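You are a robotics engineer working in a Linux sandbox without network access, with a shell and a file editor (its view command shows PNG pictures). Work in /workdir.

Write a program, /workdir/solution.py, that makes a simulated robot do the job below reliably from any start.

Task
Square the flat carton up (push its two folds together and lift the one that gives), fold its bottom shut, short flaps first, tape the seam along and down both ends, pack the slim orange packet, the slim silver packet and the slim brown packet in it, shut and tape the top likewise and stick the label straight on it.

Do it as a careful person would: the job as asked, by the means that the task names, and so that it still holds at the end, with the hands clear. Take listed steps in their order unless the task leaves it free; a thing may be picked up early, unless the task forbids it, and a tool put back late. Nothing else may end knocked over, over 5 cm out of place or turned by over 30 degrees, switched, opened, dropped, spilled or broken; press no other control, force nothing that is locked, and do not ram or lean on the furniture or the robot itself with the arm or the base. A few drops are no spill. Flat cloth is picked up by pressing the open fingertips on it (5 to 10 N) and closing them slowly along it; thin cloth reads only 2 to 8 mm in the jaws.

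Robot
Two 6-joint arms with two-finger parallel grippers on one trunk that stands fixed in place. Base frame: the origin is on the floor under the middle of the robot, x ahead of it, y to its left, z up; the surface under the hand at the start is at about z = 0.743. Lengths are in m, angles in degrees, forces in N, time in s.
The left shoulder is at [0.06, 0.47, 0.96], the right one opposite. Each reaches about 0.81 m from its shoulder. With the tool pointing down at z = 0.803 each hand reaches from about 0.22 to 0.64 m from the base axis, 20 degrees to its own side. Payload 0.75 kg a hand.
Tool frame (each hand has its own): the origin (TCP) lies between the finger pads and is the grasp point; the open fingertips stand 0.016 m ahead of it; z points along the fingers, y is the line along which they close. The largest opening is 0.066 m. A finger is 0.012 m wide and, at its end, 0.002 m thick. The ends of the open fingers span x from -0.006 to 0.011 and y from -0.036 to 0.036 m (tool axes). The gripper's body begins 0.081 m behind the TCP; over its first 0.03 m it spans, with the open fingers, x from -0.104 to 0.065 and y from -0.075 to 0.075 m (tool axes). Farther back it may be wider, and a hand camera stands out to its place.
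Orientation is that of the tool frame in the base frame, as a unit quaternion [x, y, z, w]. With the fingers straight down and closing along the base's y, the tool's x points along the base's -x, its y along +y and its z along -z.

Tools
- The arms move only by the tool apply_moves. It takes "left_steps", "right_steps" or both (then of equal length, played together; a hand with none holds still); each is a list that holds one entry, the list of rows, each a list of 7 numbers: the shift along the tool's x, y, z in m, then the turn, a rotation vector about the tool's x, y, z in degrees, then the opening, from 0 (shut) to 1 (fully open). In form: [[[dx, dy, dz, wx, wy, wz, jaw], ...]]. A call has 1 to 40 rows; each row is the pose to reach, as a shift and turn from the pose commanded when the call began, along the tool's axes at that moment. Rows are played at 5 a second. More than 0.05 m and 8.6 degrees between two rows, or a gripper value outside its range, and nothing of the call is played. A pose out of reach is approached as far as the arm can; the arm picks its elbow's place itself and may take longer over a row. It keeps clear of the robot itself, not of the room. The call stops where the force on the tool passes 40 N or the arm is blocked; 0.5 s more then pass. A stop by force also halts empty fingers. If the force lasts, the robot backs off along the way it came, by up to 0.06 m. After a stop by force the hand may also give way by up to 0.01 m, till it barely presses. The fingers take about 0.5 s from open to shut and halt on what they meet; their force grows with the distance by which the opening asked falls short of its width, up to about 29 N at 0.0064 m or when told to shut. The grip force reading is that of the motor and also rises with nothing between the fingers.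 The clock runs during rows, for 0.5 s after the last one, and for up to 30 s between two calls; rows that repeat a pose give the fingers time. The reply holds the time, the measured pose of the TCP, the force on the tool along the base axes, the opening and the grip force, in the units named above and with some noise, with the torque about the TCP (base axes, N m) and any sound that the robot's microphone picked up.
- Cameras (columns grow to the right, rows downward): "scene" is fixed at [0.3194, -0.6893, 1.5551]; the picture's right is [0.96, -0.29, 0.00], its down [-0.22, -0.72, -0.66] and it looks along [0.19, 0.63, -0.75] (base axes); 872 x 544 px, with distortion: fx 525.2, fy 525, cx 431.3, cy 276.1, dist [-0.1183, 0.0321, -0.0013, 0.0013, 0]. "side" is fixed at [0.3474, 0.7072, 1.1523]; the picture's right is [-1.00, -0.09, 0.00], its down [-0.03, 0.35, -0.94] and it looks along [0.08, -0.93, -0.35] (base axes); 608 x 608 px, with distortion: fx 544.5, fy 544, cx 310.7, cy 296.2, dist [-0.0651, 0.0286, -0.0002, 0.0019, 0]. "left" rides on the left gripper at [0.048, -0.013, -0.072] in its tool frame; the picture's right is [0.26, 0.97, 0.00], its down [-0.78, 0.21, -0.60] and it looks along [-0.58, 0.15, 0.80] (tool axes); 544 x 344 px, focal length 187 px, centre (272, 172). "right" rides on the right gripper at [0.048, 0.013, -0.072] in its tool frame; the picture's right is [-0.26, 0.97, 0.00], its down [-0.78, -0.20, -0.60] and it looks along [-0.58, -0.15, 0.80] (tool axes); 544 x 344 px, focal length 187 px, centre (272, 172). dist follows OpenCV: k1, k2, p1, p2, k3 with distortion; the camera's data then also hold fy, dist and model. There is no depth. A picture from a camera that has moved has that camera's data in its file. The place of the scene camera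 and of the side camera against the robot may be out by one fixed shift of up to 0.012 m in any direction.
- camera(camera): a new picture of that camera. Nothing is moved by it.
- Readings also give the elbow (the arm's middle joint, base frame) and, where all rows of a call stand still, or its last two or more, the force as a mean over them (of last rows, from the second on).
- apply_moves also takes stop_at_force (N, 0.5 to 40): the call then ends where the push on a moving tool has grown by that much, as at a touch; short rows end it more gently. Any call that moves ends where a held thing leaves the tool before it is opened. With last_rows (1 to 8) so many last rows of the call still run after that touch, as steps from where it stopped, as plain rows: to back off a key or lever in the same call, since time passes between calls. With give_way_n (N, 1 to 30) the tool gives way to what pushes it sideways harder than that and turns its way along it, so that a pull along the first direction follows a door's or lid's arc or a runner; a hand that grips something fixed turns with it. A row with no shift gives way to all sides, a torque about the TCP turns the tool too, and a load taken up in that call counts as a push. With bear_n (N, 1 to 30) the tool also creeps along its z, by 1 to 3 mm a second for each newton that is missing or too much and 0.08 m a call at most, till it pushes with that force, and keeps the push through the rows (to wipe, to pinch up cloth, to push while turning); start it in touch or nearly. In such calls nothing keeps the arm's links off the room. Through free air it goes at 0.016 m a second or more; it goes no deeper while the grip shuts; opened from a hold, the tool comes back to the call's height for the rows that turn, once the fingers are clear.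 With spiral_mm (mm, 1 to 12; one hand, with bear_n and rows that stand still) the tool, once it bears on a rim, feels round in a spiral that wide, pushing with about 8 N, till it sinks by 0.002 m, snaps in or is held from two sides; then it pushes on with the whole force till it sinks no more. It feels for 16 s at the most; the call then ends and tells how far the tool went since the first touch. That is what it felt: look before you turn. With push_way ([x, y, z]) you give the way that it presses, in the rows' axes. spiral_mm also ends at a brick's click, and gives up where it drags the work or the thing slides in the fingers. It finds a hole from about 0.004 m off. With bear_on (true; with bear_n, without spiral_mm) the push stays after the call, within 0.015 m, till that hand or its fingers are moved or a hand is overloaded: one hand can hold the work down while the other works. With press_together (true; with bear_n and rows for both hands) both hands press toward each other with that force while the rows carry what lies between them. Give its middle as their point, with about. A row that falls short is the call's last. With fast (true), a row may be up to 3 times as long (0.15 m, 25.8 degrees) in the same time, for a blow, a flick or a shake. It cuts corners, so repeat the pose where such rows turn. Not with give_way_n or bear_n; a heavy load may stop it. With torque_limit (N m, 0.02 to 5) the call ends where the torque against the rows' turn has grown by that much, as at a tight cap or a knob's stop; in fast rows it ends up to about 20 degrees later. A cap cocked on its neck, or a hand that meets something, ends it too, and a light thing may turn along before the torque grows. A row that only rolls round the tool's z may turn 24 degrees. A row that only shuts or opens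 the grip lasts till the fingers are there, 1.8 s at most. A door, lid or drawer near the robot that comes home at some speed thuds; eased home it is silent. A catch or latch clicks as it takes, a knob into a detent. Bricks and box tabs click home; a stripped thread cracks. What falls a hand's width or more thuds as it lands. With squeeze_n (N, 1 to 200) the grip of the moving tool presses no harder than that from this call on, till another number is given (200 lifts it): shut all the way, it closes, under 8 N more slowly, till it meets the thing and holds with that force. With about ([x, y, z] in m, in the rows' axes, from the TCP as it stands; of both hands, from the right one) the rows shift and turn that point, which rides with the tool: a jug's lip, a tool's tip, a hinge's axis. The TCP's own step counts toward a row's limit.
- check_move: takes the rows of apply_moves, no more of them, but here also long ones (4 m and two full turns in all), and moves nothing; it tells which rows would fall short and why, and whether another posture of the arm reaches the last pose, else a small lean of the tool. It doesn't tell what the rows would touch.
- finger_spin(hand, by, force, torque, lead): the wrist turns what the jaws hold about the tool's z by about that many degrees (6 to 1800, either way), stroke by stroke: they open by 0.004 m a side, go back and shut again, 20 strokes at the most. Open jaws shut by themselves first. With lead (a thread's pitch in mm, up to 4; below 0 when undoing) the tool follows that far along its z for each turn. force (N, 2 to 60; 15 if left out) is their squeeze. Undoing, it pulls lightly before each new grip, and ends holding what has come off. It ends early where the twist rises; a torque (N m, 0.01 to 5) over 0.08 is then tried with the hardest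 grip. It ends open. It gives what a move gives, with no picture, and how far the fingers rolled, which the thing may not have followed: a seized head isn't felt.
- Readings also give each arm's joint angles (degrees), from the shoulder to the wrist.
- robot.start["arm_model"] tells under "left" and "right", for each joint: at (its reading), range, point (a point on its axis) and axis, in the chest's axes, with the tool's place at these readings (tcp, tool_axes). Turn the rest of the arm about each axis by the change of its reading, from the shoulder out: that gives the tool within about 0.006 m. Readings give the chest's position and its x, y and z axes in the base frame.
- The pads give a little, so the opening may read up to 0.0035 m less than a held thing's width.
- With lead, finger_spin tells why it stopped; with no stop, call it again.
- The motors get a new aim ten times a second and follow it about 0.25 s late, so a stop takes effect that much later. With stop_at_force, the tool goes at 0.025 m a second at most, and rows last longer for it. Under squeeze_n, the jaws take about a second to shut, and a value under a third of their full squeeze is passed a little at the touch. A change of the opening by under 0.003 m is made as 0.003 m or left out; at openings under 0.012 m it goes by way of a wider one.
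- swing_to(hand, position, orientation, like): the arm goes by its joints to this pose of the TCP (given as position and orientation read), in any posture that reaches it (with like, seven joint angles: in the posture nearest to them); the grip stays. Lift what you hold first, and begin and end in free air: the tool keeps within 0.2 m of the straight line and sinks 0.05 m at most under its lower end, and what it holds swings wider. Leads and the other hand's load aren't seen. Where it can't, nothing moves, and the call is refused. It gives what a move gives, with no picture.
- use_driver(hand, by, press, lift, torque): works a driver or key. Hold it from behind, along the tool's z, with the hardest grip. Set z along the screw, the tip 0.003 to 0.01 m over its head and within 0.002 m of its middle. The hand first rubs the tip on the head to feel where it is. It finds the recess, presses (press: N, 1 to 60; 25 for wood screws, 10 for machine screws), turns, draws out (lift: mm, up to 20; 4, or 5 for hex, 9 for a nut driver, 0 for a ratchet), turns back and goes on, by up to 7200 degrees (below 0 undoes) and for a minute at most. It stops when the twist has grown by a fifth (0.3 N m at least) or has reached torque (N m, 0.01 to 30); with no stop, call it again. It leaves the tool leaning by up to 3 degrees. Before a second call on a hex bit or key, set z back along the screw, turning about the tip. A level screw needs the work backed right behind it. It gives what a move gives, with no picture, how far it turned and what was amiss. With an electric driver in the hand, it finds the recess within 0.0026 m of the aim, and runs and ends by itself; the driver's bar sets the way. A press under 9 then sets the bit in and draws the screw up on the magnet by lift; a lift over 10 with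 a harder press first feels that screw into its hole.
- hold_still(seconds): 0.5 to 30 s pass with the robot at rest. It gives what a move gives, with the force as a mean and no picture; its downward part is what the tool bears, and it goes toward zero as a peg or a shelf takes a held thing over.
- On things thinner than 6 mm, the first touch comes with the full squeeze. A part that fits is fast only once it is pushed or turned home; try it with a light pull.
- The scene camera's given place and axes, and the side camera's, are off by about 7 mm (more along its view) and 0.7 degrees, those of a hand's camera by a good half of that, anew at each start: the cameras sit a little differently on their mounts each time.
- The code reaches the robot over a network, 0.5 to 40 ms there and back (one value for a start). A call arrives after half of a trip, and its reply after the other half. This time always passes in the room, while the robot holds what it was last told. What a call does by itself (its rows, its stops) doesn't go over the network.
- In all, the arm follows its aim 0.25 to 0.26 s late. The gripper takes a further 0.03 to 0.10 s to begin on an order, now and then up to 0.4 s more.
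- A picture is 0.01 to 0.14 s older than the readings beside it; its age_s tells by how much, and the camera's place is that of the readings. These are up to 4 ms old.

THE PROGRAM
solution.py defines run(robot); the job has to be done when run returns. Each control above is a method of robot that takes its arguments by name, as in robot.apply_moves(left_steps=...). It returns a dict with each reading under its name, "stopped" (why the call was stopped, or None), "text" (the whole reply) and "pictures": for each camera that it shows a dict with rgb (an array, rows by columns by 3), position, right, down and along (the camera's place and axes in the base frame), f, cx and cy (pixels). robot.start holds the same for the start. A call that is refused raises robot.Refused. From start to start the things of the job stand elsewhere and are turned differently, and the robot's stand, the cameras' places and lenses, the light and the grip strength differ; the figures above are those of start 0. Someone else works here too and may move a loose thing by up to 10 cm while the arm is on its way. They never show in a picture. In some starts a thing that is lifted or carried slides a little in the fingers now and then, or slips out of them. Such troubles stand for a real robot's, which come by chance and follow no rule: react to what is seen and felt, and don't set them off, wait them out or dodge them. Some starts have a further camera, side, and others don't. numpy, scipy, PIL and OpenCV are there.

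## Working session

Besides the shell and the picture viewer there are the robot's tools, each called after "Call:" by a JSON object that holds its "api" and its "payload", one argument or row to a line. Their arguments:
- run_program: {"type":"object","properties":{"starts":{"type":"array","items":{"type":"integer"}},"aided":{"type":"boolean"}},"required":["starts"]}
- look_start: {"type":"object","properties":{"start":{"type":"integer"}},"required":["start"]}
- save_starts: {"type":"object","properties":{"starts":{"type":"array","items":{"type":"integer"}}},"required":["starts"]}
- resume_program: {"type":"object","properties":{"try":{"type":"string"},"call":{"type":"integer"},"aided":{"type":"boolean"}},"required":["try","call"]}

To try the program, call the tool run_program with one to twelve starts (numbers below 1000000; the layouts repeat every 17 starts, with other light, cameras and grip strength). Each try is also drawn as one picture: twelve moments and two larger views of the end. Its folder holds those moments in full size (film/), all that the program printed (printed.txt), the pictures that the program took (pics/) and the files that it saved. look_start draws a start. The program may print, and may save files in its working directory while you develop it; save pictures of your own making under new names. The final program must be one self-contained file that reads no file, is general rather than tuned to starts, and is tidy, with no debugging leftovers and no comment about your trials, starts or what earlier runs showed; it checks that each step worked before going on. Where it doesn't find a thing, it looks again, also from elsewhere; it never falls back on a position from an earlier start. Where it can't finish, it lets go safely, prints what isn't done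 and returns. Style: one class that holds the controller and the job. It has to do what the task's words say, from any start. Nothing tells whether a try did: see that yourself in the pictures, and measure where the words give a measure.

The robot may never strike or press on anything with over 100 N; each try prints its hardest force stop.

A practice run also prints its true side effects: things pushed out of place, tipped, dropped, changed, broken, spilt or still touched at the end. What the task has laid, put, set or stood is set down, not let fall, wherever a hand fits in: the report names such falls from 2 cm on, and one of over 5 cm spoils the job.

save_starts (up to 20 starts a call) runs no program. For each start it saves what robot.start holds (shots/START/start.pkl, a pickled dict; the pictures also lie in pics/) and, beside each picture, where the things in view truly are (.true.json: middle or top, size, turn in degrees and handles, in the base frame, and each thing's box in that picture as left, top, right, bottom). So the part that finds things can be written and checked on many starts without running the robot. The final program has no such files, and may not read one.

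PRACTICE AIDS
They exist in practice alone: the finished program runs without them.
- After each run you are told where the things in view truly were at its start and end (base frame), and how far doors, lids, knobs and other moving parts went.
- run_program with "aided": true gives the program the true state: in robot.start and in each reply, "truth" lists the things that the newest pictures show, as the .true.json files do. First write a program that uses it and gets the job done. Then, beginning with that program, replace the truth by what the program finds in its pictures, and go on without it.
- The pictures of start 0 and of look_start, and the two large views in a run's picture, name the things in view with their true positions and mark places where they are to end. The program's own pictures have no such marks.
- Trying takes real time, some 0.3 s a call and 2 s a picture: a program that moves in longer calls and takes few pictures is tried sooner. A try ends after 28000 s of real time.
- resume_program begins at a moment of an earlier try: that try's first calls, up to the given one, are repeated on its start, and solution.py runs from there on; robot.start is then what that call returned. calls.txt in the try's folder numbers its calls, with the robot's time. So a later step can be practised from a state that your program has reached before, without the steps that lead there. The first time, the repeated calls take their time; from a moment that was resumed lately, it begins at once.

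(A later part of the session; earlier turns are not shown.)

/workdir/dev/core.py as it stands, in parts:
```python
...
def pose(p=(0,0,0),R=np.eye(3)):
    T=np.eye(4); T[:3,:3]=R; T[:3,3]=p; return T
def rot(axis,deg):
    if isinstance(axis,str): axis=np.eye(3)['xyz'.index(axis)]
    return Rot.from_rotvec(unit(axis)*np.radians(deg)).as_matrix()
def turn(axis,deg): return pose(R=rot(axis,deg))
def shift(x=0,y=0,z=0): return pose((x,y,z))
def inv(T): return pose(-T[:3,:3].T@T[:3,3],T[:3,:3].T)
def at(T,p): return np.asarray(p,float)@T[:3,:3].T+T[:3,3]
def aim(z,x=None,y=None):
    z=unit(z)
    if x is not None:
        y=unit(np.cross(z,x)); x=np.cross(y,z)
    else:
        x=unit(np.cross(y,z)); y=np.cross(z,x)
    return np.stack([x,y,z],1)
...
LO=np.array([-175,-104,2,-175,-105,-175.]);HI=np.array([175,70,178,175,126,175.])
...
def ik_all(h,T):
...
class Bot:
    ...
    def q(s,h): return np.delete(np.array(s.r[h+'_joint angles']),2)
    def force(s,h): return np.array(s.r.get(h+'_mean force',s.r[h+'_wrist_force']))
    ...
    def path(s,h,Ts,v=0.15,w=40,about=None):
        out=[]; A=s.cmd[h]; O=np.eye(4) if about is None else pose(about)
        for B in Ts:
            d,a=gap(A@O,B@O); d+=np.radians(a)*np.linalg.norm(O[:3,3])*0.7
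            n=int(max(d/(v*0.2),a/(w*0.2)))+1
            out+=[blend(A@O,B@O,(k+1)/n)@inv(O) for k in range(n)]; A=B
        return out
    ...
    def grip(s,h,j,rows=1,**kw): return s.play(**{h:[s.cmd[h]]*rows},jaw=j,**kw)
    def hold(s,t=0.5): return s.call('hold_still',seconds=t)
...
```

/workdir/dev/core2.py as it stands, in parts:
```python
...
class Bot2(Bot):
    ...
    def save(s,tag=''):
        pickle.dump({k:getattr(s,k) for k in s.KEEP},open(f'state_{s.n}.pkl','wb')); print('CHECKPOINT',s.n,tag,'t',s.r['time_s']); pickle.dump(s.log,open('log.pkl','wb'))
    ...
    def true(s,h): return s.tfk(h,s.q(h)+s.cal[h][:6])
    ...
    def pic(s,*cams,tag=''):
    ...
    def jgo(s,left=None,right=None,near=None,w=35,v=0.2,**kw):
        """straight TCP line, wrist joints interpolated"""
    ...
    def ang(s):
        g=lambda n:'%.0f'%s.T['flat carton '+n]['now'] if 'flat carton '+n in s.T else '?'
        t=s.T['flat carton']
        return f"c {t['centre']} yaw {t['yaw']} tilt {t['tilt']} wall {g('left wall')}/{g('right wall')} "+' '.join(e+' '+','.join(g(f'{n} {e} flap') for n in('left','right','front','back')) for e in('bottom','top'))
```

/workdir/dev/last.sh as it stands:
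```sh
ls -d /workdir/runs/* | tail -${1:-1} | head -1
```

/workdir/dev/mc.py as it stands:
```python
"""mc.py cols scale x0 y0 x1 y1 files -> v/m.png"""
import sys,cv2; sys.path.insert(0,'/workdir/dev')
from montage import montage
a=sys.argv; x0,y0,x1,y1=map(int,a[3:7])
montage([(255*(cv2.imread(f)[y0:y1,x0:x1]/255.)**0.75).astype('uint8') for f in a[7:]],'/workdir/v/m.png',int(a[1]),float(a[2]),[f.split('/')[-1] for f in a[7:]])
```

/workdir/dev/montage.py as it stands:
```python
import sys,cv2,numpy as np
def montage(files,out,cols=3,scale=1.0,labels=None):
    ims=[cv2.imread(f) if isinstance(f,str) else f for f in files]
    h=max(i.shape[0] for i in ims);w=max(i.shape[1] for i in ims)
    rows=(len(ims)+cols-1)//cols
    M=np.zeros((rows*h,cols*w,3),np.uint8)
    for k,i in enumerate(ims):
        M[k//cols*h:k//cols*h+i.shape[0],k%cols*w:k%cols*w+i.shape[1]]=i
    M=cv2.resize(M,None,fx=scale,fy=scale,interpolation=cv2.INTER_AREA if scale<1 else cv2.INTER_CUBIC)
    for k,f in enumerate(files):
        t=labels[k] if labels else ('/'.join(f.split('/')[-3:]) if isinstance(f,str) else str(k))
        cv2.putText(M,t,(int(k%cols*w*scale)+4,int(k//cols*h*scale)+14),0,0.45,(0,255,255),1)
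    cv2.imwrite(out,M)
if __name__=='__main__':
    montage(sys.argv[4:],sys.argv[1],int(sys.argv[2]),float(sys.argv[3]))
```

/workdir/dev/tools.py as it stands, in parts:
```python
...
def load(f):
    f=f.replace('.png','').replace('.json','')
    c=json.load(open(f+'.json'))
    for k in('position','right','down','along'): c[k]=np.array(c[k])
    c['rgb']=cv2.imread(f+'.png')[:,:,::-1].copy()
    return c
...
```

View /workdir/v/m1.png

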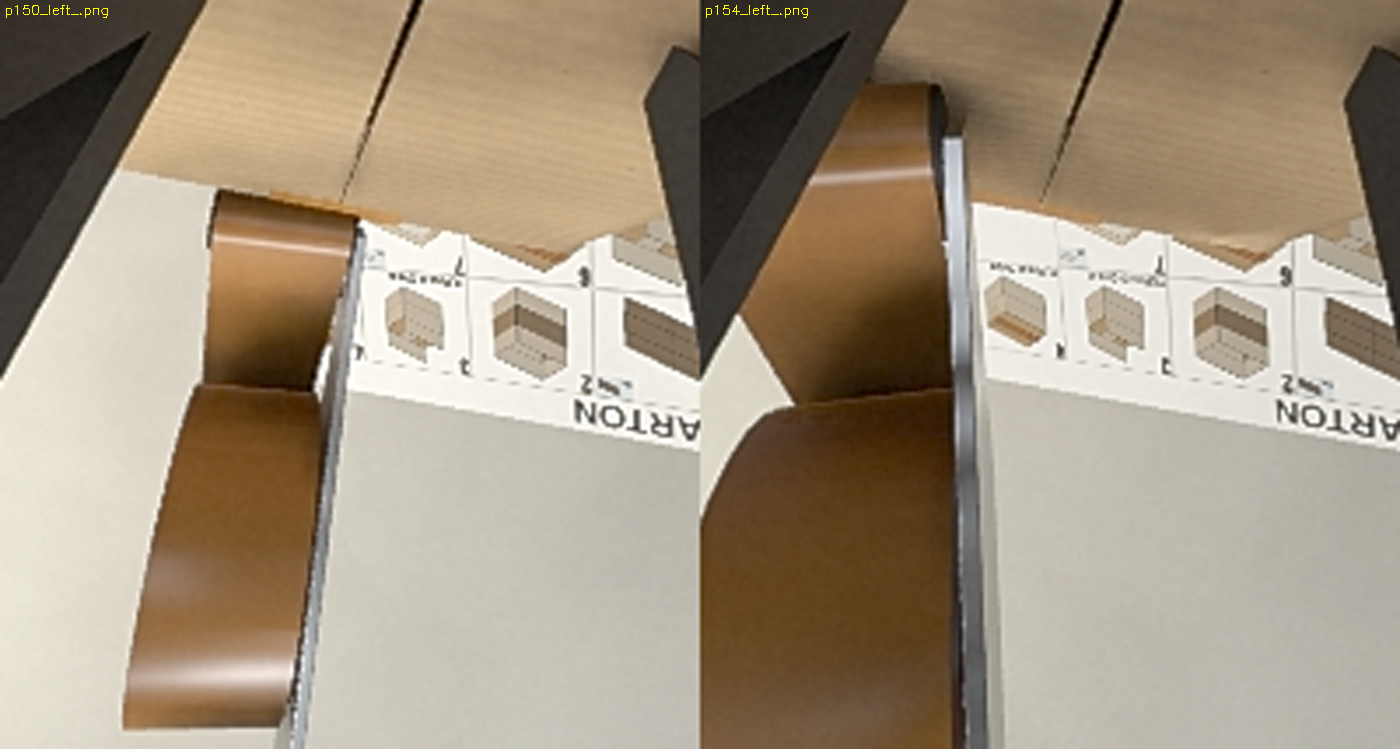

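View /workdir/v/m.png

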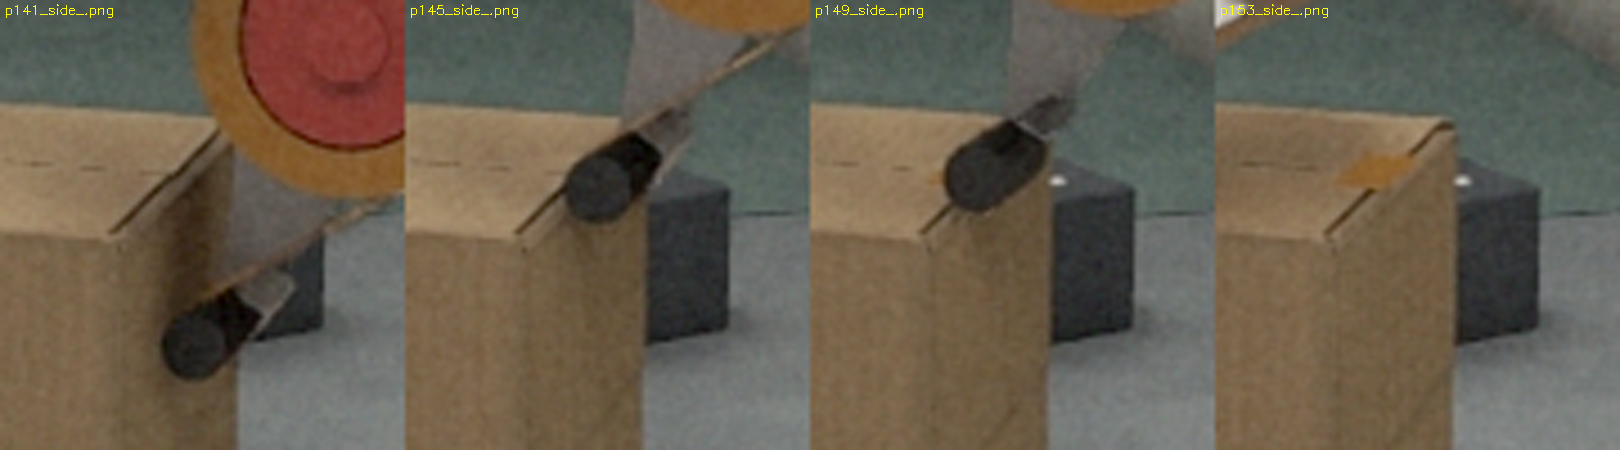

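```bash
cd /workdir
python - <<'EOF'
import json,glob,sys
sys.path.insert(0,'dev')
from core import *
for f in sorted(glob.glob('shots/*/pics/*.true.json')):
    for t in json.load(open(f))['things']:
        if 'gun' in t['name']:
            print(f,t['centre'],t['yaw'],t.get('tilt'),(rot('z',-t['yaw'])@(np.array(t['handles'][0])-t['centre'])).round(4),t['foot_top_z'])
EOF
python dev/mc.py 1 3 0 0 544 344 runs/012_start10/p006_right_.png; grep -v "^left_\|^right_\|chest" runs/027_start10/calls.txt | tail -5 | cut -c1-300
```

```text
150 256.1 s camera
151 257.6 s apply_moves
152 259.6 s apply_moves
153 259.6 s camera
154 259.6 s camera
```

View /workdir/v/m.png

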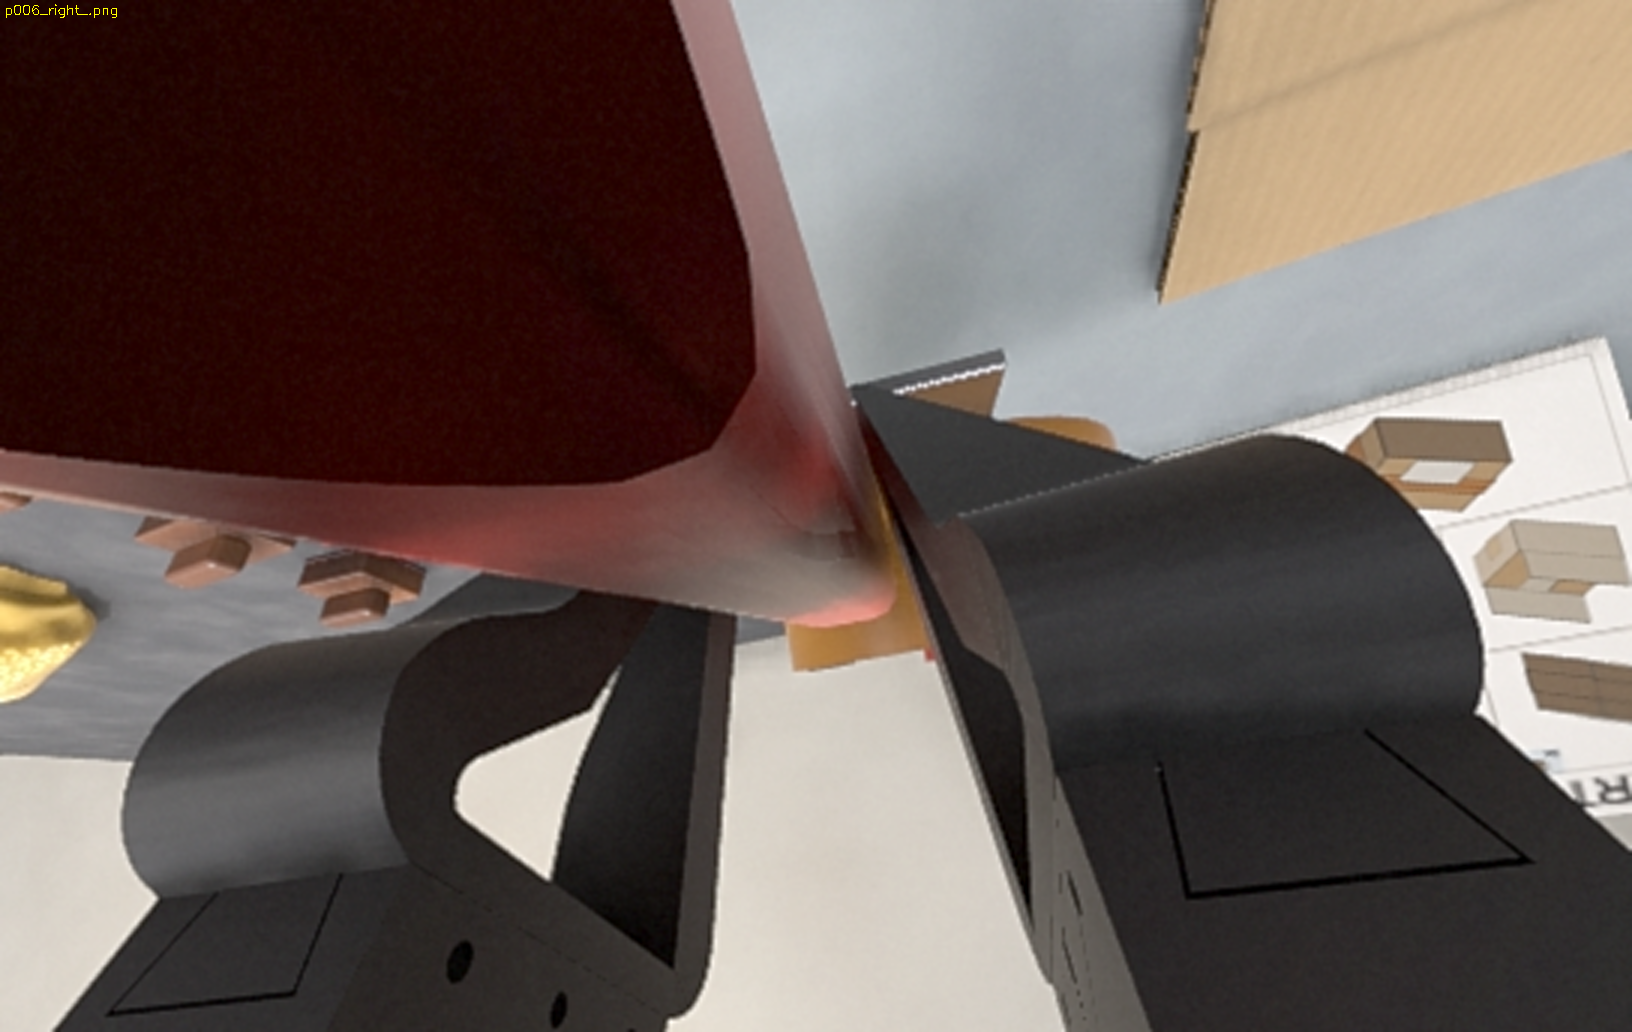

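```bash
cd /workdir; ls shots/10 shots/10/pics; python - <<'EOF'
import json,glob,sys
sys.path.insert(0,'dev')
from core import *
for f in sorted(glob.glob('shots/*/*.true.json')+glob.glob('shots/*/*/*.true.json')+glob.glob('start0/*/*.true.json')):
    d=json.load(open(f)); d=d['things'] if isinstance(d,dict) else d
    for t in d:
        if 'gun' in t['name']:
            print(f,t)
for f in sorted(glob.glob('runs/006*/p*.json'))[::6]+sorted(glob.glob('runs/027*/p*side*.json')):
    d=json.load(open(f)); t=[v for k,v in d['truth'].items() if 'gun' in k]
    if t: print(f,t[0])
EOF
```

```text
shots/10:
pics
start.pkl

shots/10/pics:
000_left.json
000_left.png
000_left.true.json
000_right.json
000_right.png
000_right.true.json
000_scene.json
000_scene.png
000_scene.true.json
000_side.json
000_side.png
000_side.true.json
runs/006_start10/p007_left_.json {'name': 'red tape gun', 'centre': [0.498, -0.405, 0.774], 'size': [0.307, 0.125, 0.058], 'yaw': 2.0, 'tilt': 0, 'foot_top_z': [0.745, 0.803], 'handles': [[0.406, -0.426, 0.774]]}
runs/006_start10/p043_left_.json {'name': 'red tape gun', 'centre': [0.498, -0.405, 0.774], 'size': [0.307, 0.125, 0.058], 'yaw': 2.0, 'tilt': 0, 'foot_top_z': [0.745, 0.803], 'handles': [[0.406, -0.426, 0.774]]}
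runs/006_start10/p079_left_.json {'name': 'red tape gun', 'centre': [0.498, -0.405, 0.774], 'size': [0.307, 0.125, 0.058], 'yaw': 2.0, 'tilt': 0, 'foot_top_z': [0.745, 0.803], 'handles': [[0.406, -0.426, 0.774]]}
runs/006_start10/p115_left_.json {'name': 'red tape gun', 'centre': [0.498, -0.405, 0.774], 'size': [0.307, 0.125, 0.058], 'yaw': 2.0, 'tilt': 0, 'foot_top_z': [0.745, 0.803], 'handles': [[0.406, -0.426, 0.774]]}
runs/006_start10/p152_right_.json {'name': 'red tape gun', 'centre': [0.498, -0.405, 0.774], 'size': [0.307, 0.125, 0.058], 'yaw': 2.0, 'tilt': 0, 'foot_top_z': [0.745, 0.803], 'handles': [[0.406, -0.426, 0.774]]}
runs/006_start10/p188_right_.json {'name': 'red tape gun', 'centre': [0.498, -0.405, 0.774], 'size': [0.307, 0.125, 0.058], 'yaw': 2.0, 'tilt': 0, 'foot_top_z': [0.745, 0.803], 'handles': [[0.406, -0.426, 0.774]]}
runs/006_start10/p224_right_.json {'name': 'red tape gun', 'centre': [0.498, -0.405, 0.774], 'size': [0.307, 0.125, 0.058], 'yaw': 2.0, 'tilt': 0, 'foot_top_z': [0.745, 0.803], 'handles': [[0.406, -0.426, 0.774]]}
runs/006_start10/p260_right_.json {'name': 'red tape gun', 'centre': [0.498, -0.405, 0.774], 'size': [0.307, 0.125, 0.058], 'yaw': 2.0, 'tilt': 0, 'foot_top_z': [0.745, 0.803], 'handles': [[0.406, -0.426, 0.774]]}
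runs/006_start15/p031_left_.json {'name': 'red tape gun', 'centre': [0.454, -0.439, 0.76], 'size': [0.307, 0.125, 0.058], 'yaw': 25.0, 'tilt': 0, 'foot_top_z': [0.731, 0.789], 'handles': [[0.376, -0.494, 0.76]]}
runs/006_start15/p067_left_.json {'name': 'red tape gun', 'centre': [0.454, -0.439, 0.76], 'size': [0.307, 0.125, 0.058], 'yaw': 25.0, 'tilt': 0, 'foot_top_z': [0.731, 0.789], 'handles': [[0.376, -0.494, 0.76]]}
runs/006_start15/p103_left_.json {'name': 'red tape gun', 'centre': [0.454, -0.439, 0.76], 'size': [0.307, 0.125, 0.058], 'yaw': 25.0, 'tilt': 0, 'foot_top_z': [0.731, 0.789], 'handles': [[0.376, -0.494, 0.76]]}
runs/006_start15/p140_right_.json {'name': 'red tape gun', 'centre': [0.454, -0.439, 0.76], 'size': [0.307, 0.125, 0.058], 'yaw': 25.0, 'tilt': 0, 'foot_top_z': [0.731, 0.789], 'handles': [[0.376, -0.494, 0.76]]}
runs/006_start15/p176_right_.json {'name': 'red tape gun', 'centre': [0.454, -0.439, 0.76], 'size': [0.307, 0.125, 0.058], 'yaw': 25.0, 'tilt': 0, 'foot_top_z': [0.731, 0.789], 'handles': [[0.376, -0.494, 0.76]]}
runs/006_start15/p212_right_.json {'name': 'red tape gun', 'centre': [0.454, -0.439, 0.76], 'size': [0.307, 0.125, 0.058], 'yaw': 25.0, 'tilt': 0, 'foot_top_z': [0.731, 0.789], 'handles': [[0.376, -0.494, 0.76]]}
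runs/006_start15/p248_right_.json {'name': 'red tape gun', 'centre': [0.454, -0.439, 0.76], 'size': [0.307, 0.125, 0.058], 'yaw': 25.0, 'tilt': 0, 'foot_top_z': [0.731, 0.789], 'handles': [[0.376, -0.494, 0.76]]}
runs/006_start7/p019_left_.json {'name': 'red tape gun', 'centre': [0.483, -0.419, 0.759], 'size': [0.307, 0.125, 0.058], 'yaw': 14.0, 'tilt': 0, 'foot_top_z': [0.73, 0.788], 'handles': [[0.397, -0.459, 0.759]]}
runs/006_start7/p055_left_.json {'name': 'red tape gun', 'centre': [0.483, -0.419, 0.759], 'size': [0.307, 0.125, 0.058], 'yaw': 14.0, 'tilt': 0, 'foot_top_z': [0.73, 0.788], 'handles': [[0.397, -0.459, 0.759]]}
runs/006_start7/p091_left_.json {'name': 'red tape gun', 'centre': [0.483, -0.419, 0.759], 'size': [0.307, 0.125, 0.058], 'yaw': 14.0, 'tilt': 0, 'foot_top_z': [0.73, 0.788], 'handles': [[0.397, -0.459, 0.759]]}
runs/006_start7/p127_left_.json {'name': 'red tape gun', 'centre': [0.483, -0.419, 0.759], 'size': [0.307, 0.125, 0.058], 'yaw': 14.0, 'tilt': 0, 'foot_top_z': [0.73, 0.788], 'handles': [[0.397, -0.459, 0.759]]}
runs/006_start7/p164_right_.json {'name': 'red tape gun', 'centre': [0.483, -0.419, 0.759], 'size': [0.307, 0.125, 0.058], 'yaw': 14.0, 'tilt': 0, 'foot_top_z': [0.73, 0.788], 'handles': [[0.397, -0.459, 0.759]]}
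runs/006_start7/p200_right_.json {'name': 'red tape gun', 'centre': [0.483, -0.419, 0.759], 'size': [0.307, 0.125, 0.058], 'yaw': 14.0, 'tilt': 0, 'foot_top_z': [0.73, 0.788], 'handles': [[0.397, -0.459, 0.759]]}
runs/006_start7/p236_right_.json {'name': 'red tape gun', 'centre': [0.483, -0.419, 0.759], 'size': [0.307, 0.125, 0.058], 'yaw': 14.0, 'tilt': 0, 'foot_top_z': [0.73, 0.788], 'handles': [[0.397, -0.459, 0.759]]}
runs/027_start10/p141_side_.json {'name': 'red tape gun', 'centre': [0.579, -0.166, 1.025], 'size': [0.307, 0.125, 0.058], 'yaw': -64.0, 'tilt': 86, 'foot_top_z': [0.864, 1.185], 'handles': [[0.558, -0.149, 1.116]]}
runs/027_start10/p145_side_.json {'name': 'red tape gun', 'centre': [0.575, -0.164, 1.081], 'size': [0.307, 0.125, 0.058], 'yaw': -54.0, 'tilt': 87, 'foot_top_z': [0.92, 1.242], 'handles': [[0.552, -0.147, 1.172]]}
runs/027_start10/p149_side_.json {'name': 'red tape gun', 'centre': [0.56, -0.164, 1.088], 'size': [0.307, 0.125, 0.058], 'yaw': -45.0, 'tilt': 87, 'foot_top_z': [0.925, 1.25], 'handles': [[0.533, -0.146, 1.177]]}
runs/027_start10/p153_side_.json {'name': 'red tape gun', 'centre': [0.477, -0.128, 1.087], 'size': [0.307, 0.125, 0.058], 'yaw': -107.0, 'tilt': 76, 'foot_top_z': [0.929, 1.244], 'handles': [[0.468, -0.1, 1.177]]}
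```

```bash
cd /workdir; cat >> dev/core2.py <<'EOF'
def gun_truth(t,guess):
    from scipy.optimize import least_squares
    c=np.array(t['centre']); h=np.array(t['handles'][0])
    def res(x):
        R=Rot.from_rotvec(x).as_matrix()@guess[:3,:3]; X=R[:,0]; y=np.radians(t['yaw'])
        return np.r_[(R@[-.0927,-.0178,0]-(h-c))*1000/.4,(np.degrees(np.arccos(R[2,2]))-t['tilt'])/.3,(X[1]*np.cos(y)-X[0]*np.sin(y))*57/(.3*np.hypot(*X[:2])+.01),(np.abs(R[2])@t['size']-np.ptp(t['foot_top_z']))*1000/.6]
    R=Rot.from_rotvec(least_squares(res,np.zeros(3)).x).as_matrix()@guess[:3,:3]
    return pose(c,R)@shift(z=-.029)
EOF
python - <<'EOF'
import json,glob,sys
sys.path.insert(0,'dev')
from core2 import *
m=pickle.load(open('runs/026_start10/state_137.pkl','rb'))['m']; B=m['B']; hold=m['hold']
for f in ['runs/026_start10/p136_side_.json']+sorted(glob.glob('runs/027*/p*side*.json')):
    d=json.load(open(f)); H=np.array(d['true']['right']); G=gun_truth(d['truth']['red tape gun'],H@inv(hold))
    print(f[-14:],'roller',(at(inv(B)@G,[.1415,-.0505,.029])*1000).round(),'fk',(at(inv(B)@H@inv(hold),[.1415,-.0505,.029])*1000).round(),'tcp in gun',((inv(G)@H)[:3,3]*1000).round(),'rot in hand (gun axes)',Rot.from_matrix((hold@inv(H)@G)[:3,:3]).as_rotvec(degrees=True).round(1),'axis',(inv(B)@G)[:3,2].round(2),d['width']['right'])
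EOF
```

```text
136_side_.json roller [152. -15. -54.] fk [155.  -2. -50.] tcp in gun [-63. -18.  23.] rot in hand (gun axes) [ 0.8 -3.9 -0.9] axis [-0.01 -1.    0.08] 0.0218
141_side_.json roller [137. -14. -52.] fk [138.  -1. -49.] tcp in gun [-62. -18.  23.] rot in hand (gun axes) [-0.1 -3.6 -0.7] axis [-0.   -1.    0.07] 0.0218
145_side_.json roller [135. -11.   3.] fk [135.   1.   6.] tcp in gun [-62. -18.  23.] rot in hand (gun axes) [ 1.6 -3.7 -0. ] axis [-0.02 -1.    0.06] 0.0218
149_side_.json roller [128. -17.   9.] fk [121.  -8.  12.] tcp in gun [-62. -17.  23.] rot in hand (gun axes) [-0.8 -2.5  1.8] axis [-0.   -1.    0.06] 0.0218
153_side_.json roller [ 21. -58.  19.] fk [29.  3. 12.] tcp in gun [-63. -17.  20.] rot in hand (gun axes) [-11.  -14.3  -4.4] axis [ 0.19 -0.95  0.26] 0.0218
```

```bash
cd /workdir/dev; cat > exp.py <<'EOF'
from core2 import *
S=lambda a:np.sin(np.radians(a)); K=lambda a:np.cos(np.radians(a))
def run(robot):
    b=Bot2(robot,state=('026_start10',137)); T=b.T; B=b.m['B']; hold=b.m['hold']
    hold=b.m['hold']=inv(gun_truth(T['red tape gun'],b.true('right')@inv(hold)))@b.true('right')
    def gun(x,z,pitch): return B@pose([x,0,z],aim([0,-1,0],x=[K(pitch),0,-S(pitch)]))@shift(-0.1415,0.0505,-0.029)@hold
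    def rep(t=''):
        H=b.true('right'); G=gun_truth(T['red tape gun'],H@inv(hold)); r=[0.1415,-0.0505,0.029]
        print(b.n,t,'fk',(at(inv(B)@H@inv(hold),r)*1000).round(),'true',(at(inv(B)@G,r)*1000).round(),'rot',Rot.from_matrix((hold@inv(H)@G)[:3,:3]).as_rotvec(degrees=True).round(),'F',(B[:3,:3].T@b.force('right')).round(),'M',(B[:3,:3].T@b.r['right_ft_torque']).round(2),T['flat carton']['centre'][:2])
    def go(x,z,f,pitch=85):
        b.push['right']=Z*3+B[:3,:3]@np.array(f,float); b.go(right=[gun(x,z,pitch)]*3,v=0.05); rep((round(x,3),round(z,3)))
    go(0.145,-0.045,[0,0,0]); go(0.135,-0.045,[0,0,0]); go(0.125,-0.045,[-3,0,0]); go(0.12,-0.045,[-5,0,0]); go(0.115,-0.045,[-7,0,0]); b.pic('side'); b.save()
    for z in(-.03,-.015,0): go(0.12,z,[-5,0,2])
    b.pic('side')
    go(0.125,0.012,[-2,0,1]); go(0.11,0.016,[-2,0,0]); b.pic('side','left'); b.save()
    for x in(.1,.08,.06,.04): go(x,0.014,[-2,0,-5])
    b.pic('side','left'); b.save()
EOF
python dry.py
```

```text
dry ok 18
```

Call:
{"api": "resume_program", "payload": {
  "try": "runs/026_start10",
  "call": 137,
  "aided": true
}}

```text
start 10: the program ran to its end; ended at 263 s after 20 calls; force stops 0; side effects: parcel back bottom is still touched; parcel front bottom is still touched; parcel gun is still touched; picture: runs/028_start10/film.png
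truly, at the start (base frame, m): flat carton middle [0.413, 0.0, 0.746], turned -82.0 degrees; slim orange packet middle [0.299, 0.311, 0.756], turned 91.0 degrees; flat carton inside top [0.369, -0.006, 0.833], turned -82.0 degrees; slim silver packet middle [0.405, 0.243, 0.756], turned -92.0 degrees; slim brown packet middle [0.491, 0.248, 0.756], turned -85.0 degrees; label middle [0.588, 0.278, 0.82], turned -69.0 degrees; flat carton left bottom flap middle [0.319, 0.022, 0.753], turned to 0.0 degrees (shut 90.0, open 0.0); flat carton front bottom flap middle [0.32, -0.013, 0.746], turned to 0.0 degrees (shut 90.0, open 0.0); flat carton left wall middle [0.408, 0.035, 0.753], turned to 2.0 degrees (shut 90.0, open 0.0); flat carton back bottom flap middle [0.344, -0.181, 0.756], turned to 0.0 degrees (shut 90.0, open 0.0); flat carton back wall middle [0.437, -0.168, 0.756], turned to 178.0 degrees (shut 90.0, open 0.0); flat carton left top flap middle [0.497, 0.047, 0.753], turned to 0.0 degrees (shut 90.0, open 0.0); flat carton front top flap middle [0.506, 0.013, 0.746], turned to 0.0 degrees (shut 90.0, open 0.0); flat carton right bottom flap middle [0.352, -0.215, 0.749], turned to -0.0 degrees (shut 90.0, open 0.0); flat carton right wall middle [0.441, -0.203, 0.749], turned to 2.0 degrees (shut 90.0, open 0.0); flat carton back top flap middle [0.529, -0.155, 0.756], turned to 0.0 degrees (shut 90.0, open 0.0)
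truly, at the end (base frame, m): flat carton middle [0.386, -0.168, 0.881], turned -25.0 degrees; slim orange packet middle [0.299, 0.311, 0.756], turned 91.0 degrees; flat carton inside top [0.423, -0.09, 0.926], turned -25.0 degrees; slim silver packet middle [0.405, 0.243, 0.756], turned -92.0 degrees; slim brown packet middle [0.491, 0.248, 0.756], turned -85.0 degrees; label middle [0.588, 0.278, 0.82], turned -69.0 degrees; flat carton left bottom flap middle [0.353, -0.057, 0.927], turned to 91.7 degrees (shut 90.0, open 0.0); flat carton back bottom flap middle [0.444, -0.051, 0.931], turned to 90.4 degrees (shut 90.0, open 0.0); flat carton front bottom flap middle [0.405, -0.129, 0.931], turned to 90.4 degrees (shut 90.0, open 0.0); red tape gun middle [0.492, -0.118, 1.092], turned -10.0 degrees; flat carton left wall middle [0.314, -0.038, 0.881], turned to 89.4 degrees (shut 90.0, open 0.0); flat carton back wall middle [0.462, -0.012, 0.881], turned to 90.6 degrees (shut 90.0, open 0.0); flat carton right bottom flap middle [0.495, -0.123, 0.927], turned to 91.6 degrees (shut 90.0, open 0.0); flat carton left top flap middle [0.314, -0.038, 0.791], turned to 0.0 degrees (shut 90.0, open 0.0); flat carton right wall middle [0.534, -0.142, 0.881], turned to 89.4 degrees (shut 90.0, open 0.0); flat carton back top flap middle [0.462, -0.012, 0.787], turned to 0.4 degrees (shut 90.0, open 0.0)
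truly, parts that move: flat carton left bottom flap turns from 90 (shut) to 0 (open) degrees: 0 at the start, 0 to 91.7 on the way, 91.7 at the end; flat carton front bottom flap turns from 90 (shut) to 0 (open) degrees: 0 at the start, 0 to 90.4 on the way, 90.4 at the end; flat carton left wall turns from 90 (shut) to 0 (open) degrees: 2 at the start, 2 to 89.4 on the way, 89.4 at the end; flat carton back bottom flap turns from 90 (shut) to 0 (open) degrees: 0 at the start, 0 to 90.4 on the way, 90.4 at the end; flat carton back wall turns from 90 (shut) to 0 (open) degrees: 178 at the start, 90.6 to 178 on the way, 90.6 at the end; flat carton left top flap turns from 90 (shut) to 0 (open) degrees: 0 at the start, 0 to 0 on the way, 0 at the end; flat carton front top flap turns from 90 (shut) to 0 (open) degrees: 0 at the start, 0 to 0 on the way, 0 at the end; flat carton right bottom flap turns from 90 (shut) to 0 (open) degrees: -0 at the start, -0 to 91.6 on the way, 91.6 at the end
```

```bash
cd /workdir; cat $(sh dev/last.sh)/out.txt | cut -c1-200; python dev/mc.py 4 2.4 260 200 420 360 $(sh dev/last.sh)/p*side*.png
```

```text
138 (0.145, -0.045) fk [144.   1. -50.] true [143.   1. -48.] rot [-0.  0. -0.] F [ 5.  4. -3.] M [-0.03  0.13 -0.02] [0.386, -0.168]
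139 (0.135, -0.045) fk [138.  -2. -49.] true [136.  -2. -47.] rot [-2.  0. -0.] F [ 5.  5. -3.] M [0.05 0.07 0.06] [0.386, -0.168]
140 (0.125, -0.045) fk [134.  -3. -48.] true [136.  -3. -47.] rot [-1.  0.  1.] F [ 8.  4. -3.] M [ 0.01 -0.5   0.02] [0.386, -0.168]
   >> 141 heard: rip
141 (0.12, -0.045) fk [129.  -2. -48.] true [136.  -2. -47.] rot [-1.  0.  2.] F [ 9.  4. -3.] M [-0.05 -0.64  0.01] [0.386, -0.168]
142 (0.115, -0.045) fk [119.   0. -47.] true [135.  -1. -47.] rot [-2. -0.  5.] F [ 9.  4. -3.] M [-0.11 -0.74  0.01] [0.386, -0.168]
CHECKPOINT 143  t 250.3
144 (0.12, -0.03) fk [118.   3. -25.] true [137.   3. -26.] rot [-1. -0.  5.] F [-1. -4. -7.] M [ 0.04 -0.52  0.  ] [0.386, -0.168]
145 (0.12, -0.015) fk [118.   4. -10.] true [139.   4. -10.] rot [-0. -0.  6.] F [-1. -4. -7.] M [ 0.04 -0.4  -0.02] [0.386, -0.168]
146 (0.12, 0) fk [117.   5.   7.] true [129.  11.   6.] rot [1. 1. 4.] F [-1. -3. -4.] M [ 0.02 -0.26  0.05] [0.386, -0.168]
   >> 148 heard: rip
148 (0.125, 0.012) fk [118.   3.  15.] true [121.   9.  13.] rot [0. 2. 1.] F [-4. -4. -6.] M [0.11 0.09 0.02] [0.386, -0.168]
149 (0.11, 0.016) fk [103.   4.  15.] true [106.   9.  13.] rot [-1.  2.  1.] F [ 5.  5. -1.] M [0.02 0.15 0.1 ] [0.386, -0.168]
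CHECKPOINT 151  t 257.0
152 (0.1, 0.014) fk [97.  2. 15.] true [101.   9.  14.] rot [1. 2. 1.] F [4. 4. 4.] M [-0.02  0.01  0.05] [0.386, -0.168]
   >> 153 heard: rip
153 (0.08, 0.014) fk [77.  3. 15.] true [81.  9. 14.] rot [0. 2. 1.] F [4. 3. 5.] M [-0.09  0.    0.03] [0.386, -0.168]
   >> 154 heard: rip
154 (0.06, 0.014) fk [56.  2. 15.] true [61.  7. 14.] rot [-0.  2.  2.] F [4. 4. 4.] M [-0.08  0.03  0.09] [0.386, -0.168]
155 (0.04, 0.014) fk [37.  3. 15.] true [40.  8. 14.] rot [1. 1. 1.] F [3. 3. 4.] M [ 0.03 -0.03  0.04] [0.386, -0.168]
CHECKPOINT 157  t 262.5
```

View /workdir/v/m.png

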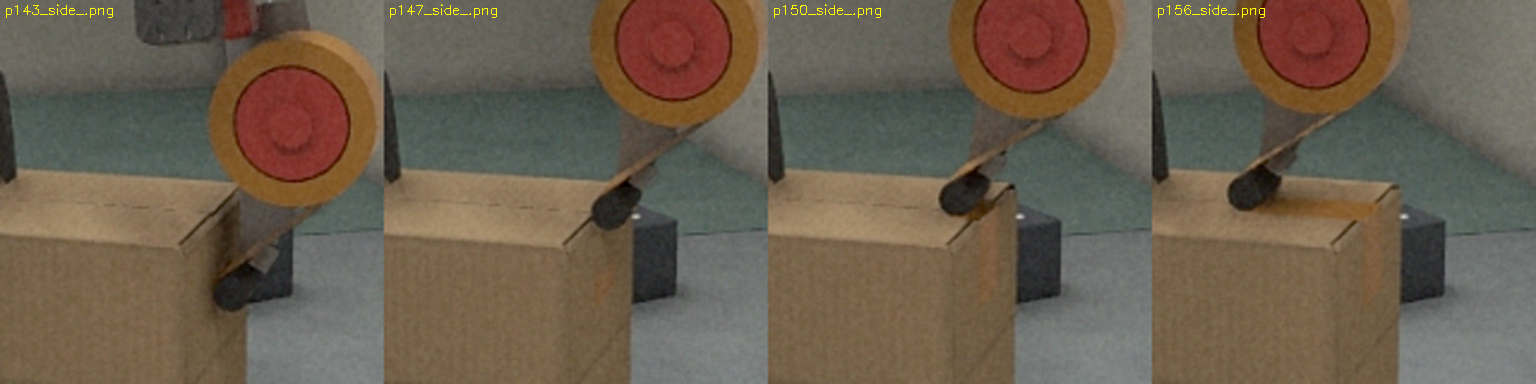

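```bash
cd /workdir/dev
cat > exp.py <<'EOF'
from core2 import *
S=lambda a:np.sin(np.radians(a)); K=lambda a:np.cos(np.radians(a))
def run(robot):
    b=Bot2(robot,state=('028_start10',157)); T=b.T; B=b.m['B']; hold=b.m['hold']
    hold=b.m['hold']=inv(gun_truth(T['red tape gun'],b.true('right')@inv(hold)))@b.true('right')
    def gun(x,z,pitch): return B@pose([x,0,z],aim([0,-1,0],x=[K(pitch),0,-S(pitch)]))@shift(-0.1415,0.0505,-0.029)@hold
    def tip(p,roll,lean,y=0): return B@pose(p,rot('x',-roll)@aim([S(lean),0,-K(lean)],x=[-1,0,0]))@shift(-0.003,-y,-0.016)
    def rep(t=''):
        H=b.true('right'); G=gun_truth(T['red tape gun'],H@inv(hold)); r=[0.1415,-0.0505,0.029]
        print(b.n,t,'fk',(at(inv(B)@H@inv(hold),r)*1000).round(),'true',(at(inv(B)@G,r)*1000).round(),'rot',Rot.from_matrix((hold@inv(H)@G)[:3,:3]).as_rotvec(degrees=True).round(),'F',(B[:3,:3].T@b.force('right')).round(),'M',(B[:3,:3].T@b.r['right_ft_torque']).round(2)[1],T['flat carton']['centre'][:2])
    def go(x,z,f,pitch=85):
        b.push['right']=Z*3+B[:3,:3]@np.array(f,float); b.go(right=[gun(x,z,pitch)]*3,v=0.08,about=at(inv(hold),[0.1415,-0.0505,0.029])); rep((round(x,3),round(z,3),pitch))
    b.push['left']=Z*0
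    b.go(left=[tip([-.04,.035,.02],0,35,.033)]*4); print(b.ang())
    b.go(left=tip([-.04,.065,.02],40,35),jaw=0); b.push['left']=-Z*10; b.go(left=[tip([-.04,.065,.002],40,35)]*4); print(b.ang()); b.rep()
    for x,p in((0,80),(-.04,70),(-.08,60),(-.11,50)): go(x,0.014,[0,0,-4],p)
    b.pic('side'); go(-.13,.014,[0,0,0],40); go(-.142,0,[0,0,0],30); go(-.142,-.045,[0,0,0],25); b.rep('','right'); b.pic('side')
    go(-.135,-.045,[3,0,0],25);go(-.132,-.045,[6,0,0],25); b.pic('side','scene'); b.save()
    for p in(40,50,60,70): go(-.135,-.045,[3,0,0],p)
    b.pic('side'); go(-.17,-.045,[0,0,0],70); go(-.2,0,[0,0,0],70); b.pic('side','scene'); print(b.ang()); b.save()
EOF
python dry.py
```

```text
Traceback (most recent call last):
  File "/workdir/dev/dry.py", line 44, in <module>
    g={}; exec(compile(src,'/workdir/dev/exp.py','exec'),g); f=Fake(start,m and f'/workdir/runs/{m.group(1)}/state_{m.group(2)}.pkl'); g['run'](f); print('dry ok',round(f.t),file=out)
                                                                                                                                       ~~~~~~~~^^^
  File "/workdir/dev/exp.py", line 16, in run
    for x,p in((0,80),(-.04,70),(-.08,60),(-.11,50)): go(x,0.014,[0,0,-4],p)
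                                                      ~~^^^^^^^^^^^^^^^^^^^^
  File "/workdir/dev/exp.py", line 12, in go
    b.push['right']=Z*3+B[:3,:3]@np.array(f,float); b.go(right=[gun(x,z,pitch)]*3,v=0.08,about=at(inv(hold),[0.1415,-0.0505,0.029])); rep((round(x,3),round(z,3),pitch))
                                                    ~~~~^^^^^^^^^^^^^^^^^^^^^^^^^^^^^^^^^^^^^^^^^^^^^^^^^^^^^^^^^^^^^^^^^^^^^^^^^^^^
  File "/workdir/dev/core.py", line 118, in go
    return s.play(**P,**kw)
           ~~~~~~^^^^^^^^^^
  File "/workdir/dev/core2.py", line 42, in play
    if q is None or np.abs(q-s.qg[h]).max()>40: raise RuntimeError(f'no ik {h} {T[:3,3]} {s.qg[h]} {q}')
                                                ^^^^^^^^^^^^^^^^^^^^^^^^^^^^^^^^^^^^^^^^^^^^^^^^^^^^^^^^
RuntimeError: no ik right [ 0.3029 -0.0285  1.1526] [ 62.1246  -2.8801  91.8852 -17.7509  36.8292 171.9011] [ 65.3055  -2.9693  92.742  155.9145 -37.1988  -2.7146]
```

```bash
cd /workdir/dev; cat > t3.py <<'EOF'
import core
from core2 import *
S=lambda a:np.sin(np.radians(a)); K=lambda a:np.cos(np.radians(a))
st=pickle.load(open('/workdir/shots/10/start.pkl','rb'))
am=st['arm_model']['right']; print([ (j['range']) for j in (am['joints'] if 'joints' in am else [v for v in am.values() if isinstance(v,dict)])])
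core.LO[[3,5]]=-181; core.HI[[3,5]]=181
hold=pose([-0.062,-0.018,0.023],aim([S(36),0,-K(36)],x=[-1,0,0]))
for c,yaw in(((.43,-.08),-25),((.46,-.08),-10),((.46,-.12),-25),((.46,-.15),-40),((.46,-.18),-55),((.46,-.2),-70),((.46,-.1),10),((.46,-.1),30)):
    B=pose([*c,.932],rot('z',yaw)); print(c,yaw)
    def gun(x,z,pitch): return B@pose([x,0,z],aim([0,-1,0],x=[K(pitch),0,-S(pitch)]))@shift(-0.1415,0.0505,-0.029)@hold
    print('  ',*[([q.round().astype(int) for q in ik_all('right',gun(*a)) if q[4]>0] or ['-'])[0] for a in((.15,.02,85),(0,.014,85),(-.12,.014,85),(-.14,-.045,48),(-.14,-.045,25))])
EOF
python t3.py
```

```text
[]
(0.43, -0.08) -25
   [ 22  27  48  35  62 130] [ 39   7  80  26  45 141] [ 56   0  89   7  38 165] [  89    9  100  -72   47 -135] [ 100   24   98  -89   64 -131]
(0.46, -0.08) -10
   - [ 32  18  65  41  60 121] [ 45   1  87  35  48 129] [  81   -7  120  -78   24 -139] [  97    6  126 -107   51 -117]
(0.46, -0.12) -25
   [ 17  32  40  38  68 128] [ 31   7  79  33  48 132] [ 48  -3  92  17  39 153] [  84    2  109  -75   41 -134] [  96   17  109  -93   61 -126]
(0.46, -0.15) -40
   [ 14  15  68  33  53 132] [ 33   1  88  17  40 153] [  52   -2   91   -8   37 -176] [  84   14   94  -70   55 -134] [  92   30   87  -83   71 -135]
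(0.46, -0.18) -55
   [ 12   2  85  24  43 144] [  36   -4   93   -6   37 -179] [  55    0   88  -28   44 -150] [  80   26   75  -66   68 -136] [  86   45   60  -77   81 -146]
(0.46, -0.2) -70
   [ 13  -8  97   4  38 169] [  40   -5   94  -28   43 -150] [  57    6   81  -40   54 -133] [  75   42   47  -64   82 -143] -
(0.46, -0.1) 10
   - [ 27  27  49  50  82 107] [ 32   2  86  51  71 101] [ 58 -29 139  67  16  59] [  84  -25  158 -148   32  -93]
(0.46, -0.1) 30
   - - [25 12 73 54 94 87] [ 20 -26 137  70  67  28] [ 13 -32 162  89  68 -17]
```

```bash
cd /workdir/dev; cp exp.py exp_tape2.py; python - <<'EOF'
import pickle
st=pickle.load(open('/workdir/shots/10/start.pkl','rb'))
print(str(st['arm_model']['right'])[:1100])
EOF
cat > exp.py <<'EOF'
from core2 import *
import core
core.LO[[3,5]]=-179; core.HI[[3,5]]=179
S=lambda a:np.sin(np.radians(a)); K=lambda a:np.cos(np.radians(a))
R=[0.1415,-0.0505,0.029]
def run(robot):
    b=Bot2(robot,10); T=b.T; dry=robot.__class__.__name__=='Fake'
    G=pose([0.498,-0.405,0.745],rot('z',2))
    b.go(left=shift(0,0.15,0)@b.goal['left'])
    for X,sx,sagged,yaw in((-.058,1,60,-20),(-.04,1,55,-20),(-.1,1,85,-20),(-.04,-1,36,40)):
        grasp=pose([X,-0.018,0.023],rot('z',14 if sx>0 else 0)@aim([S(15),0,-K(15)],x=[sx,0,0])) if 0 else pose([X,-0.018,0.023],aim([S(15),0,-K(15)],x=[sx,0,0]))
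        if sx>0 and X==-.058:
            g0=pose([-.058,-0.018,0.023],aim([0,0,-1],x=[-1,0,0])); G1=G@turn('z',25)
            b.jgo(right=shift(z=0.15)@G@g0,jaw=0.7); b.jgo(right=G@g0,v=0.1); b.grip('right',0); b.jgo(right=G1@g0); b.grip('right',.7); b.jgo(right=shift(z=0.15)@G1@g0); G=G1
        near=[5,20,110,0,40,150 if sx>0 else 0]
        b.jgo(right=shift(z=0.15)@G@grasp,jaw=0.7,near=near); b.pic('right')
        if not dry: G=gun_truth(T['red tape gun'],G)
        b.jgo(right=G@grasp,v=0.1); b.rep('','right'); b.grip('right',0)
        up=pose([.42,-.38,1.07],G[:3,:3]@aim([0,0,-1],x=[sx,0,0]))
        b.jgo(right=up,v=0.1); b.hold(1); b.pic('side','right')
        hold=pose([X,-0.018,0.023],aim([S(sagged),0,-K(sagged)],x=[sx,0,sx]))
        def measure():
            h=hold if dry else inv(gun_truth(T['red tape gun'],b.true('right')@inv(hold)))@b.true('right'); print('hold',(h[:3,3]*1000).round(),np.degrees(np.arctan2(h[0,2],-h[2,2])).round(1),b.r['right_gripper_width']); return h
        hold=measure(); B=pose([.55,-.25,.745+.024],rot('z',yaw))
        def gun(x,z,pitch): return B@pose([x,0,z],aim([0,-1,0],x=[K(pitch),0,-S(pitch)]))@shift(-0.1415,0.0505,-0.029)@hold
        b.jgo(right=gun(-.05,.06,60),near=[20,0,100,40,40,0]); b.go(right=gun(0,.04,35)); b.rep('','right'); hold=measure()
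        for z in(0.01,-.005,-.015,-.025,-.04,-.055,-.07,0.02):
            b.go(right=gun(0,z,35),v=.05); H=b.true('right')
            if dry: continue
            g=gun_truth(T['red tape gun'],H@inv(hold))
            print(z,(at(inv(B)@g,R)*1000).round(),'rot',Rot.from_matrix((hold@inv(H)@g)[:3,:3]).as_rotvec(degrees=True).round(),'F',b.force('right').round(),'M',(B[:3,:3].T@b.r['right_ft_torque']).round(2),b.r['right_gripper_width'])
        b.pic('side'); hold=measure()
        b.go(right=gun(-.05,.06,60)); b.jgo(right=up,near=near); hold=measure()
        b.jgo(right=G@grasp,v=0.08); b.grip('right',.7); b.jgo(right=shift(z=0.15)@G@grasp); print(T.get('red tape gun'))
EOF
python dry.py; grep " r p" /tmp/dry/out.txt
```

```text
{'at': [55.59, 33.26, 0.0, 54.86, 0.26, 93.39, 54.95], 'range': [[-175.0, 175.0], [-104.0, 70.0], [0.0, 0.0], [2.0, 178.0], [-175.0, 175.0], [-105.0, 126.0], [-175.0, 175.0]], 'point': [[0.06, -0.47, -0.048], [0.06, -0.47, 0.0], [0.06, -0.47, 0.0], [0.1811, -0.2932, 0.2182], [0.2941, -0.1283, 0.2248], [0.3506, -0.0458, 0.2281], [0.3486, -0.0478, 0.1233]], 'axis': [[0.0, 0.0, 1.0], [-0.825, 0.5651, 0.0], [0.0, 0.0, 0.0], [-0.825, 0.5651, 0.0], [0.5648, 0.8246, 0.0328], [-0.8251, 0.565, 0.0045], [-0.0186, -0.0192, -0.9996]], 'slides': [False, False, False, False, False, False, False], 'tcp': [0.3469, -0.0497, 0.0284], 'tool_axes': [[-0.9998, -0.0105, 0.018], [-0.0108, 0.9998, -0.019], [-0.0178, -0.0192, -0.9997]]}
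10  r p 0.455,-0.446,0.769 e 0,2,1 r 0.0,-0.4,0.3 F 0,0,0 w 46.2 q -2,25,119,22,26,141
17  r p 0.416,-0.194,0.952 e -0,1,2 r 0.1,-0.4,0.1 F 0,0,0 w 0.0 q 47,4,129,-101,32,59Traceback (most recent call last):
  File "/workdir/dev/dry.py", line 44, in <module>
    g={}; exec(compile(src,'/workdir/dev/exp.py','exec'),g); f=Fake(start,m and f'/workdir/runs/{m.group(1)}/state_{m.group(2)}.pkl'); g['run'](f); print('dry ok',round(f.t),file=out)
                                                                                                                                       ~~~~~~~~^^^
  File "/workdir/dev/exp.py", line 34, in run
    b.jgo(right=G@grasp,v=0.08); b.grip('right',.7); b.jgo(right=shift(z=0.15)@G@grasp); print(T.get('red tape gun'))
                                                     ~~~~~^^^^^^^^^^^^^^^^^^^^^^^^^^^^^
  File "/workdir/dev/core2.py", line 93, in jgo
    return Bot.play(s,**P,**kw)
           ~~~~~~~~^^^^^^^^^^^^
  File "/workdir/dev/core.py", line 94, in play
    r=s.call('apply_moves',**a,**kw)
  File "/workdir/dev/core.py", line 69, in call
    r=getattr(s.robot,name)(**kw); s.note(r)
  File "/workdir/dev/dry.py", line 27, in apply_moves
    if (d>0.05 or a>8.6) and not kw.get('fast'): raise s.Refused(f'row too long {d} {a}')
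                                                 ^^^^^^^^^^^^^^^^^^^^^^^^^^^^^^^^^^^^^^^^
Fake.Refused: row too long 0.051544882275322966 1.882968805273348
```

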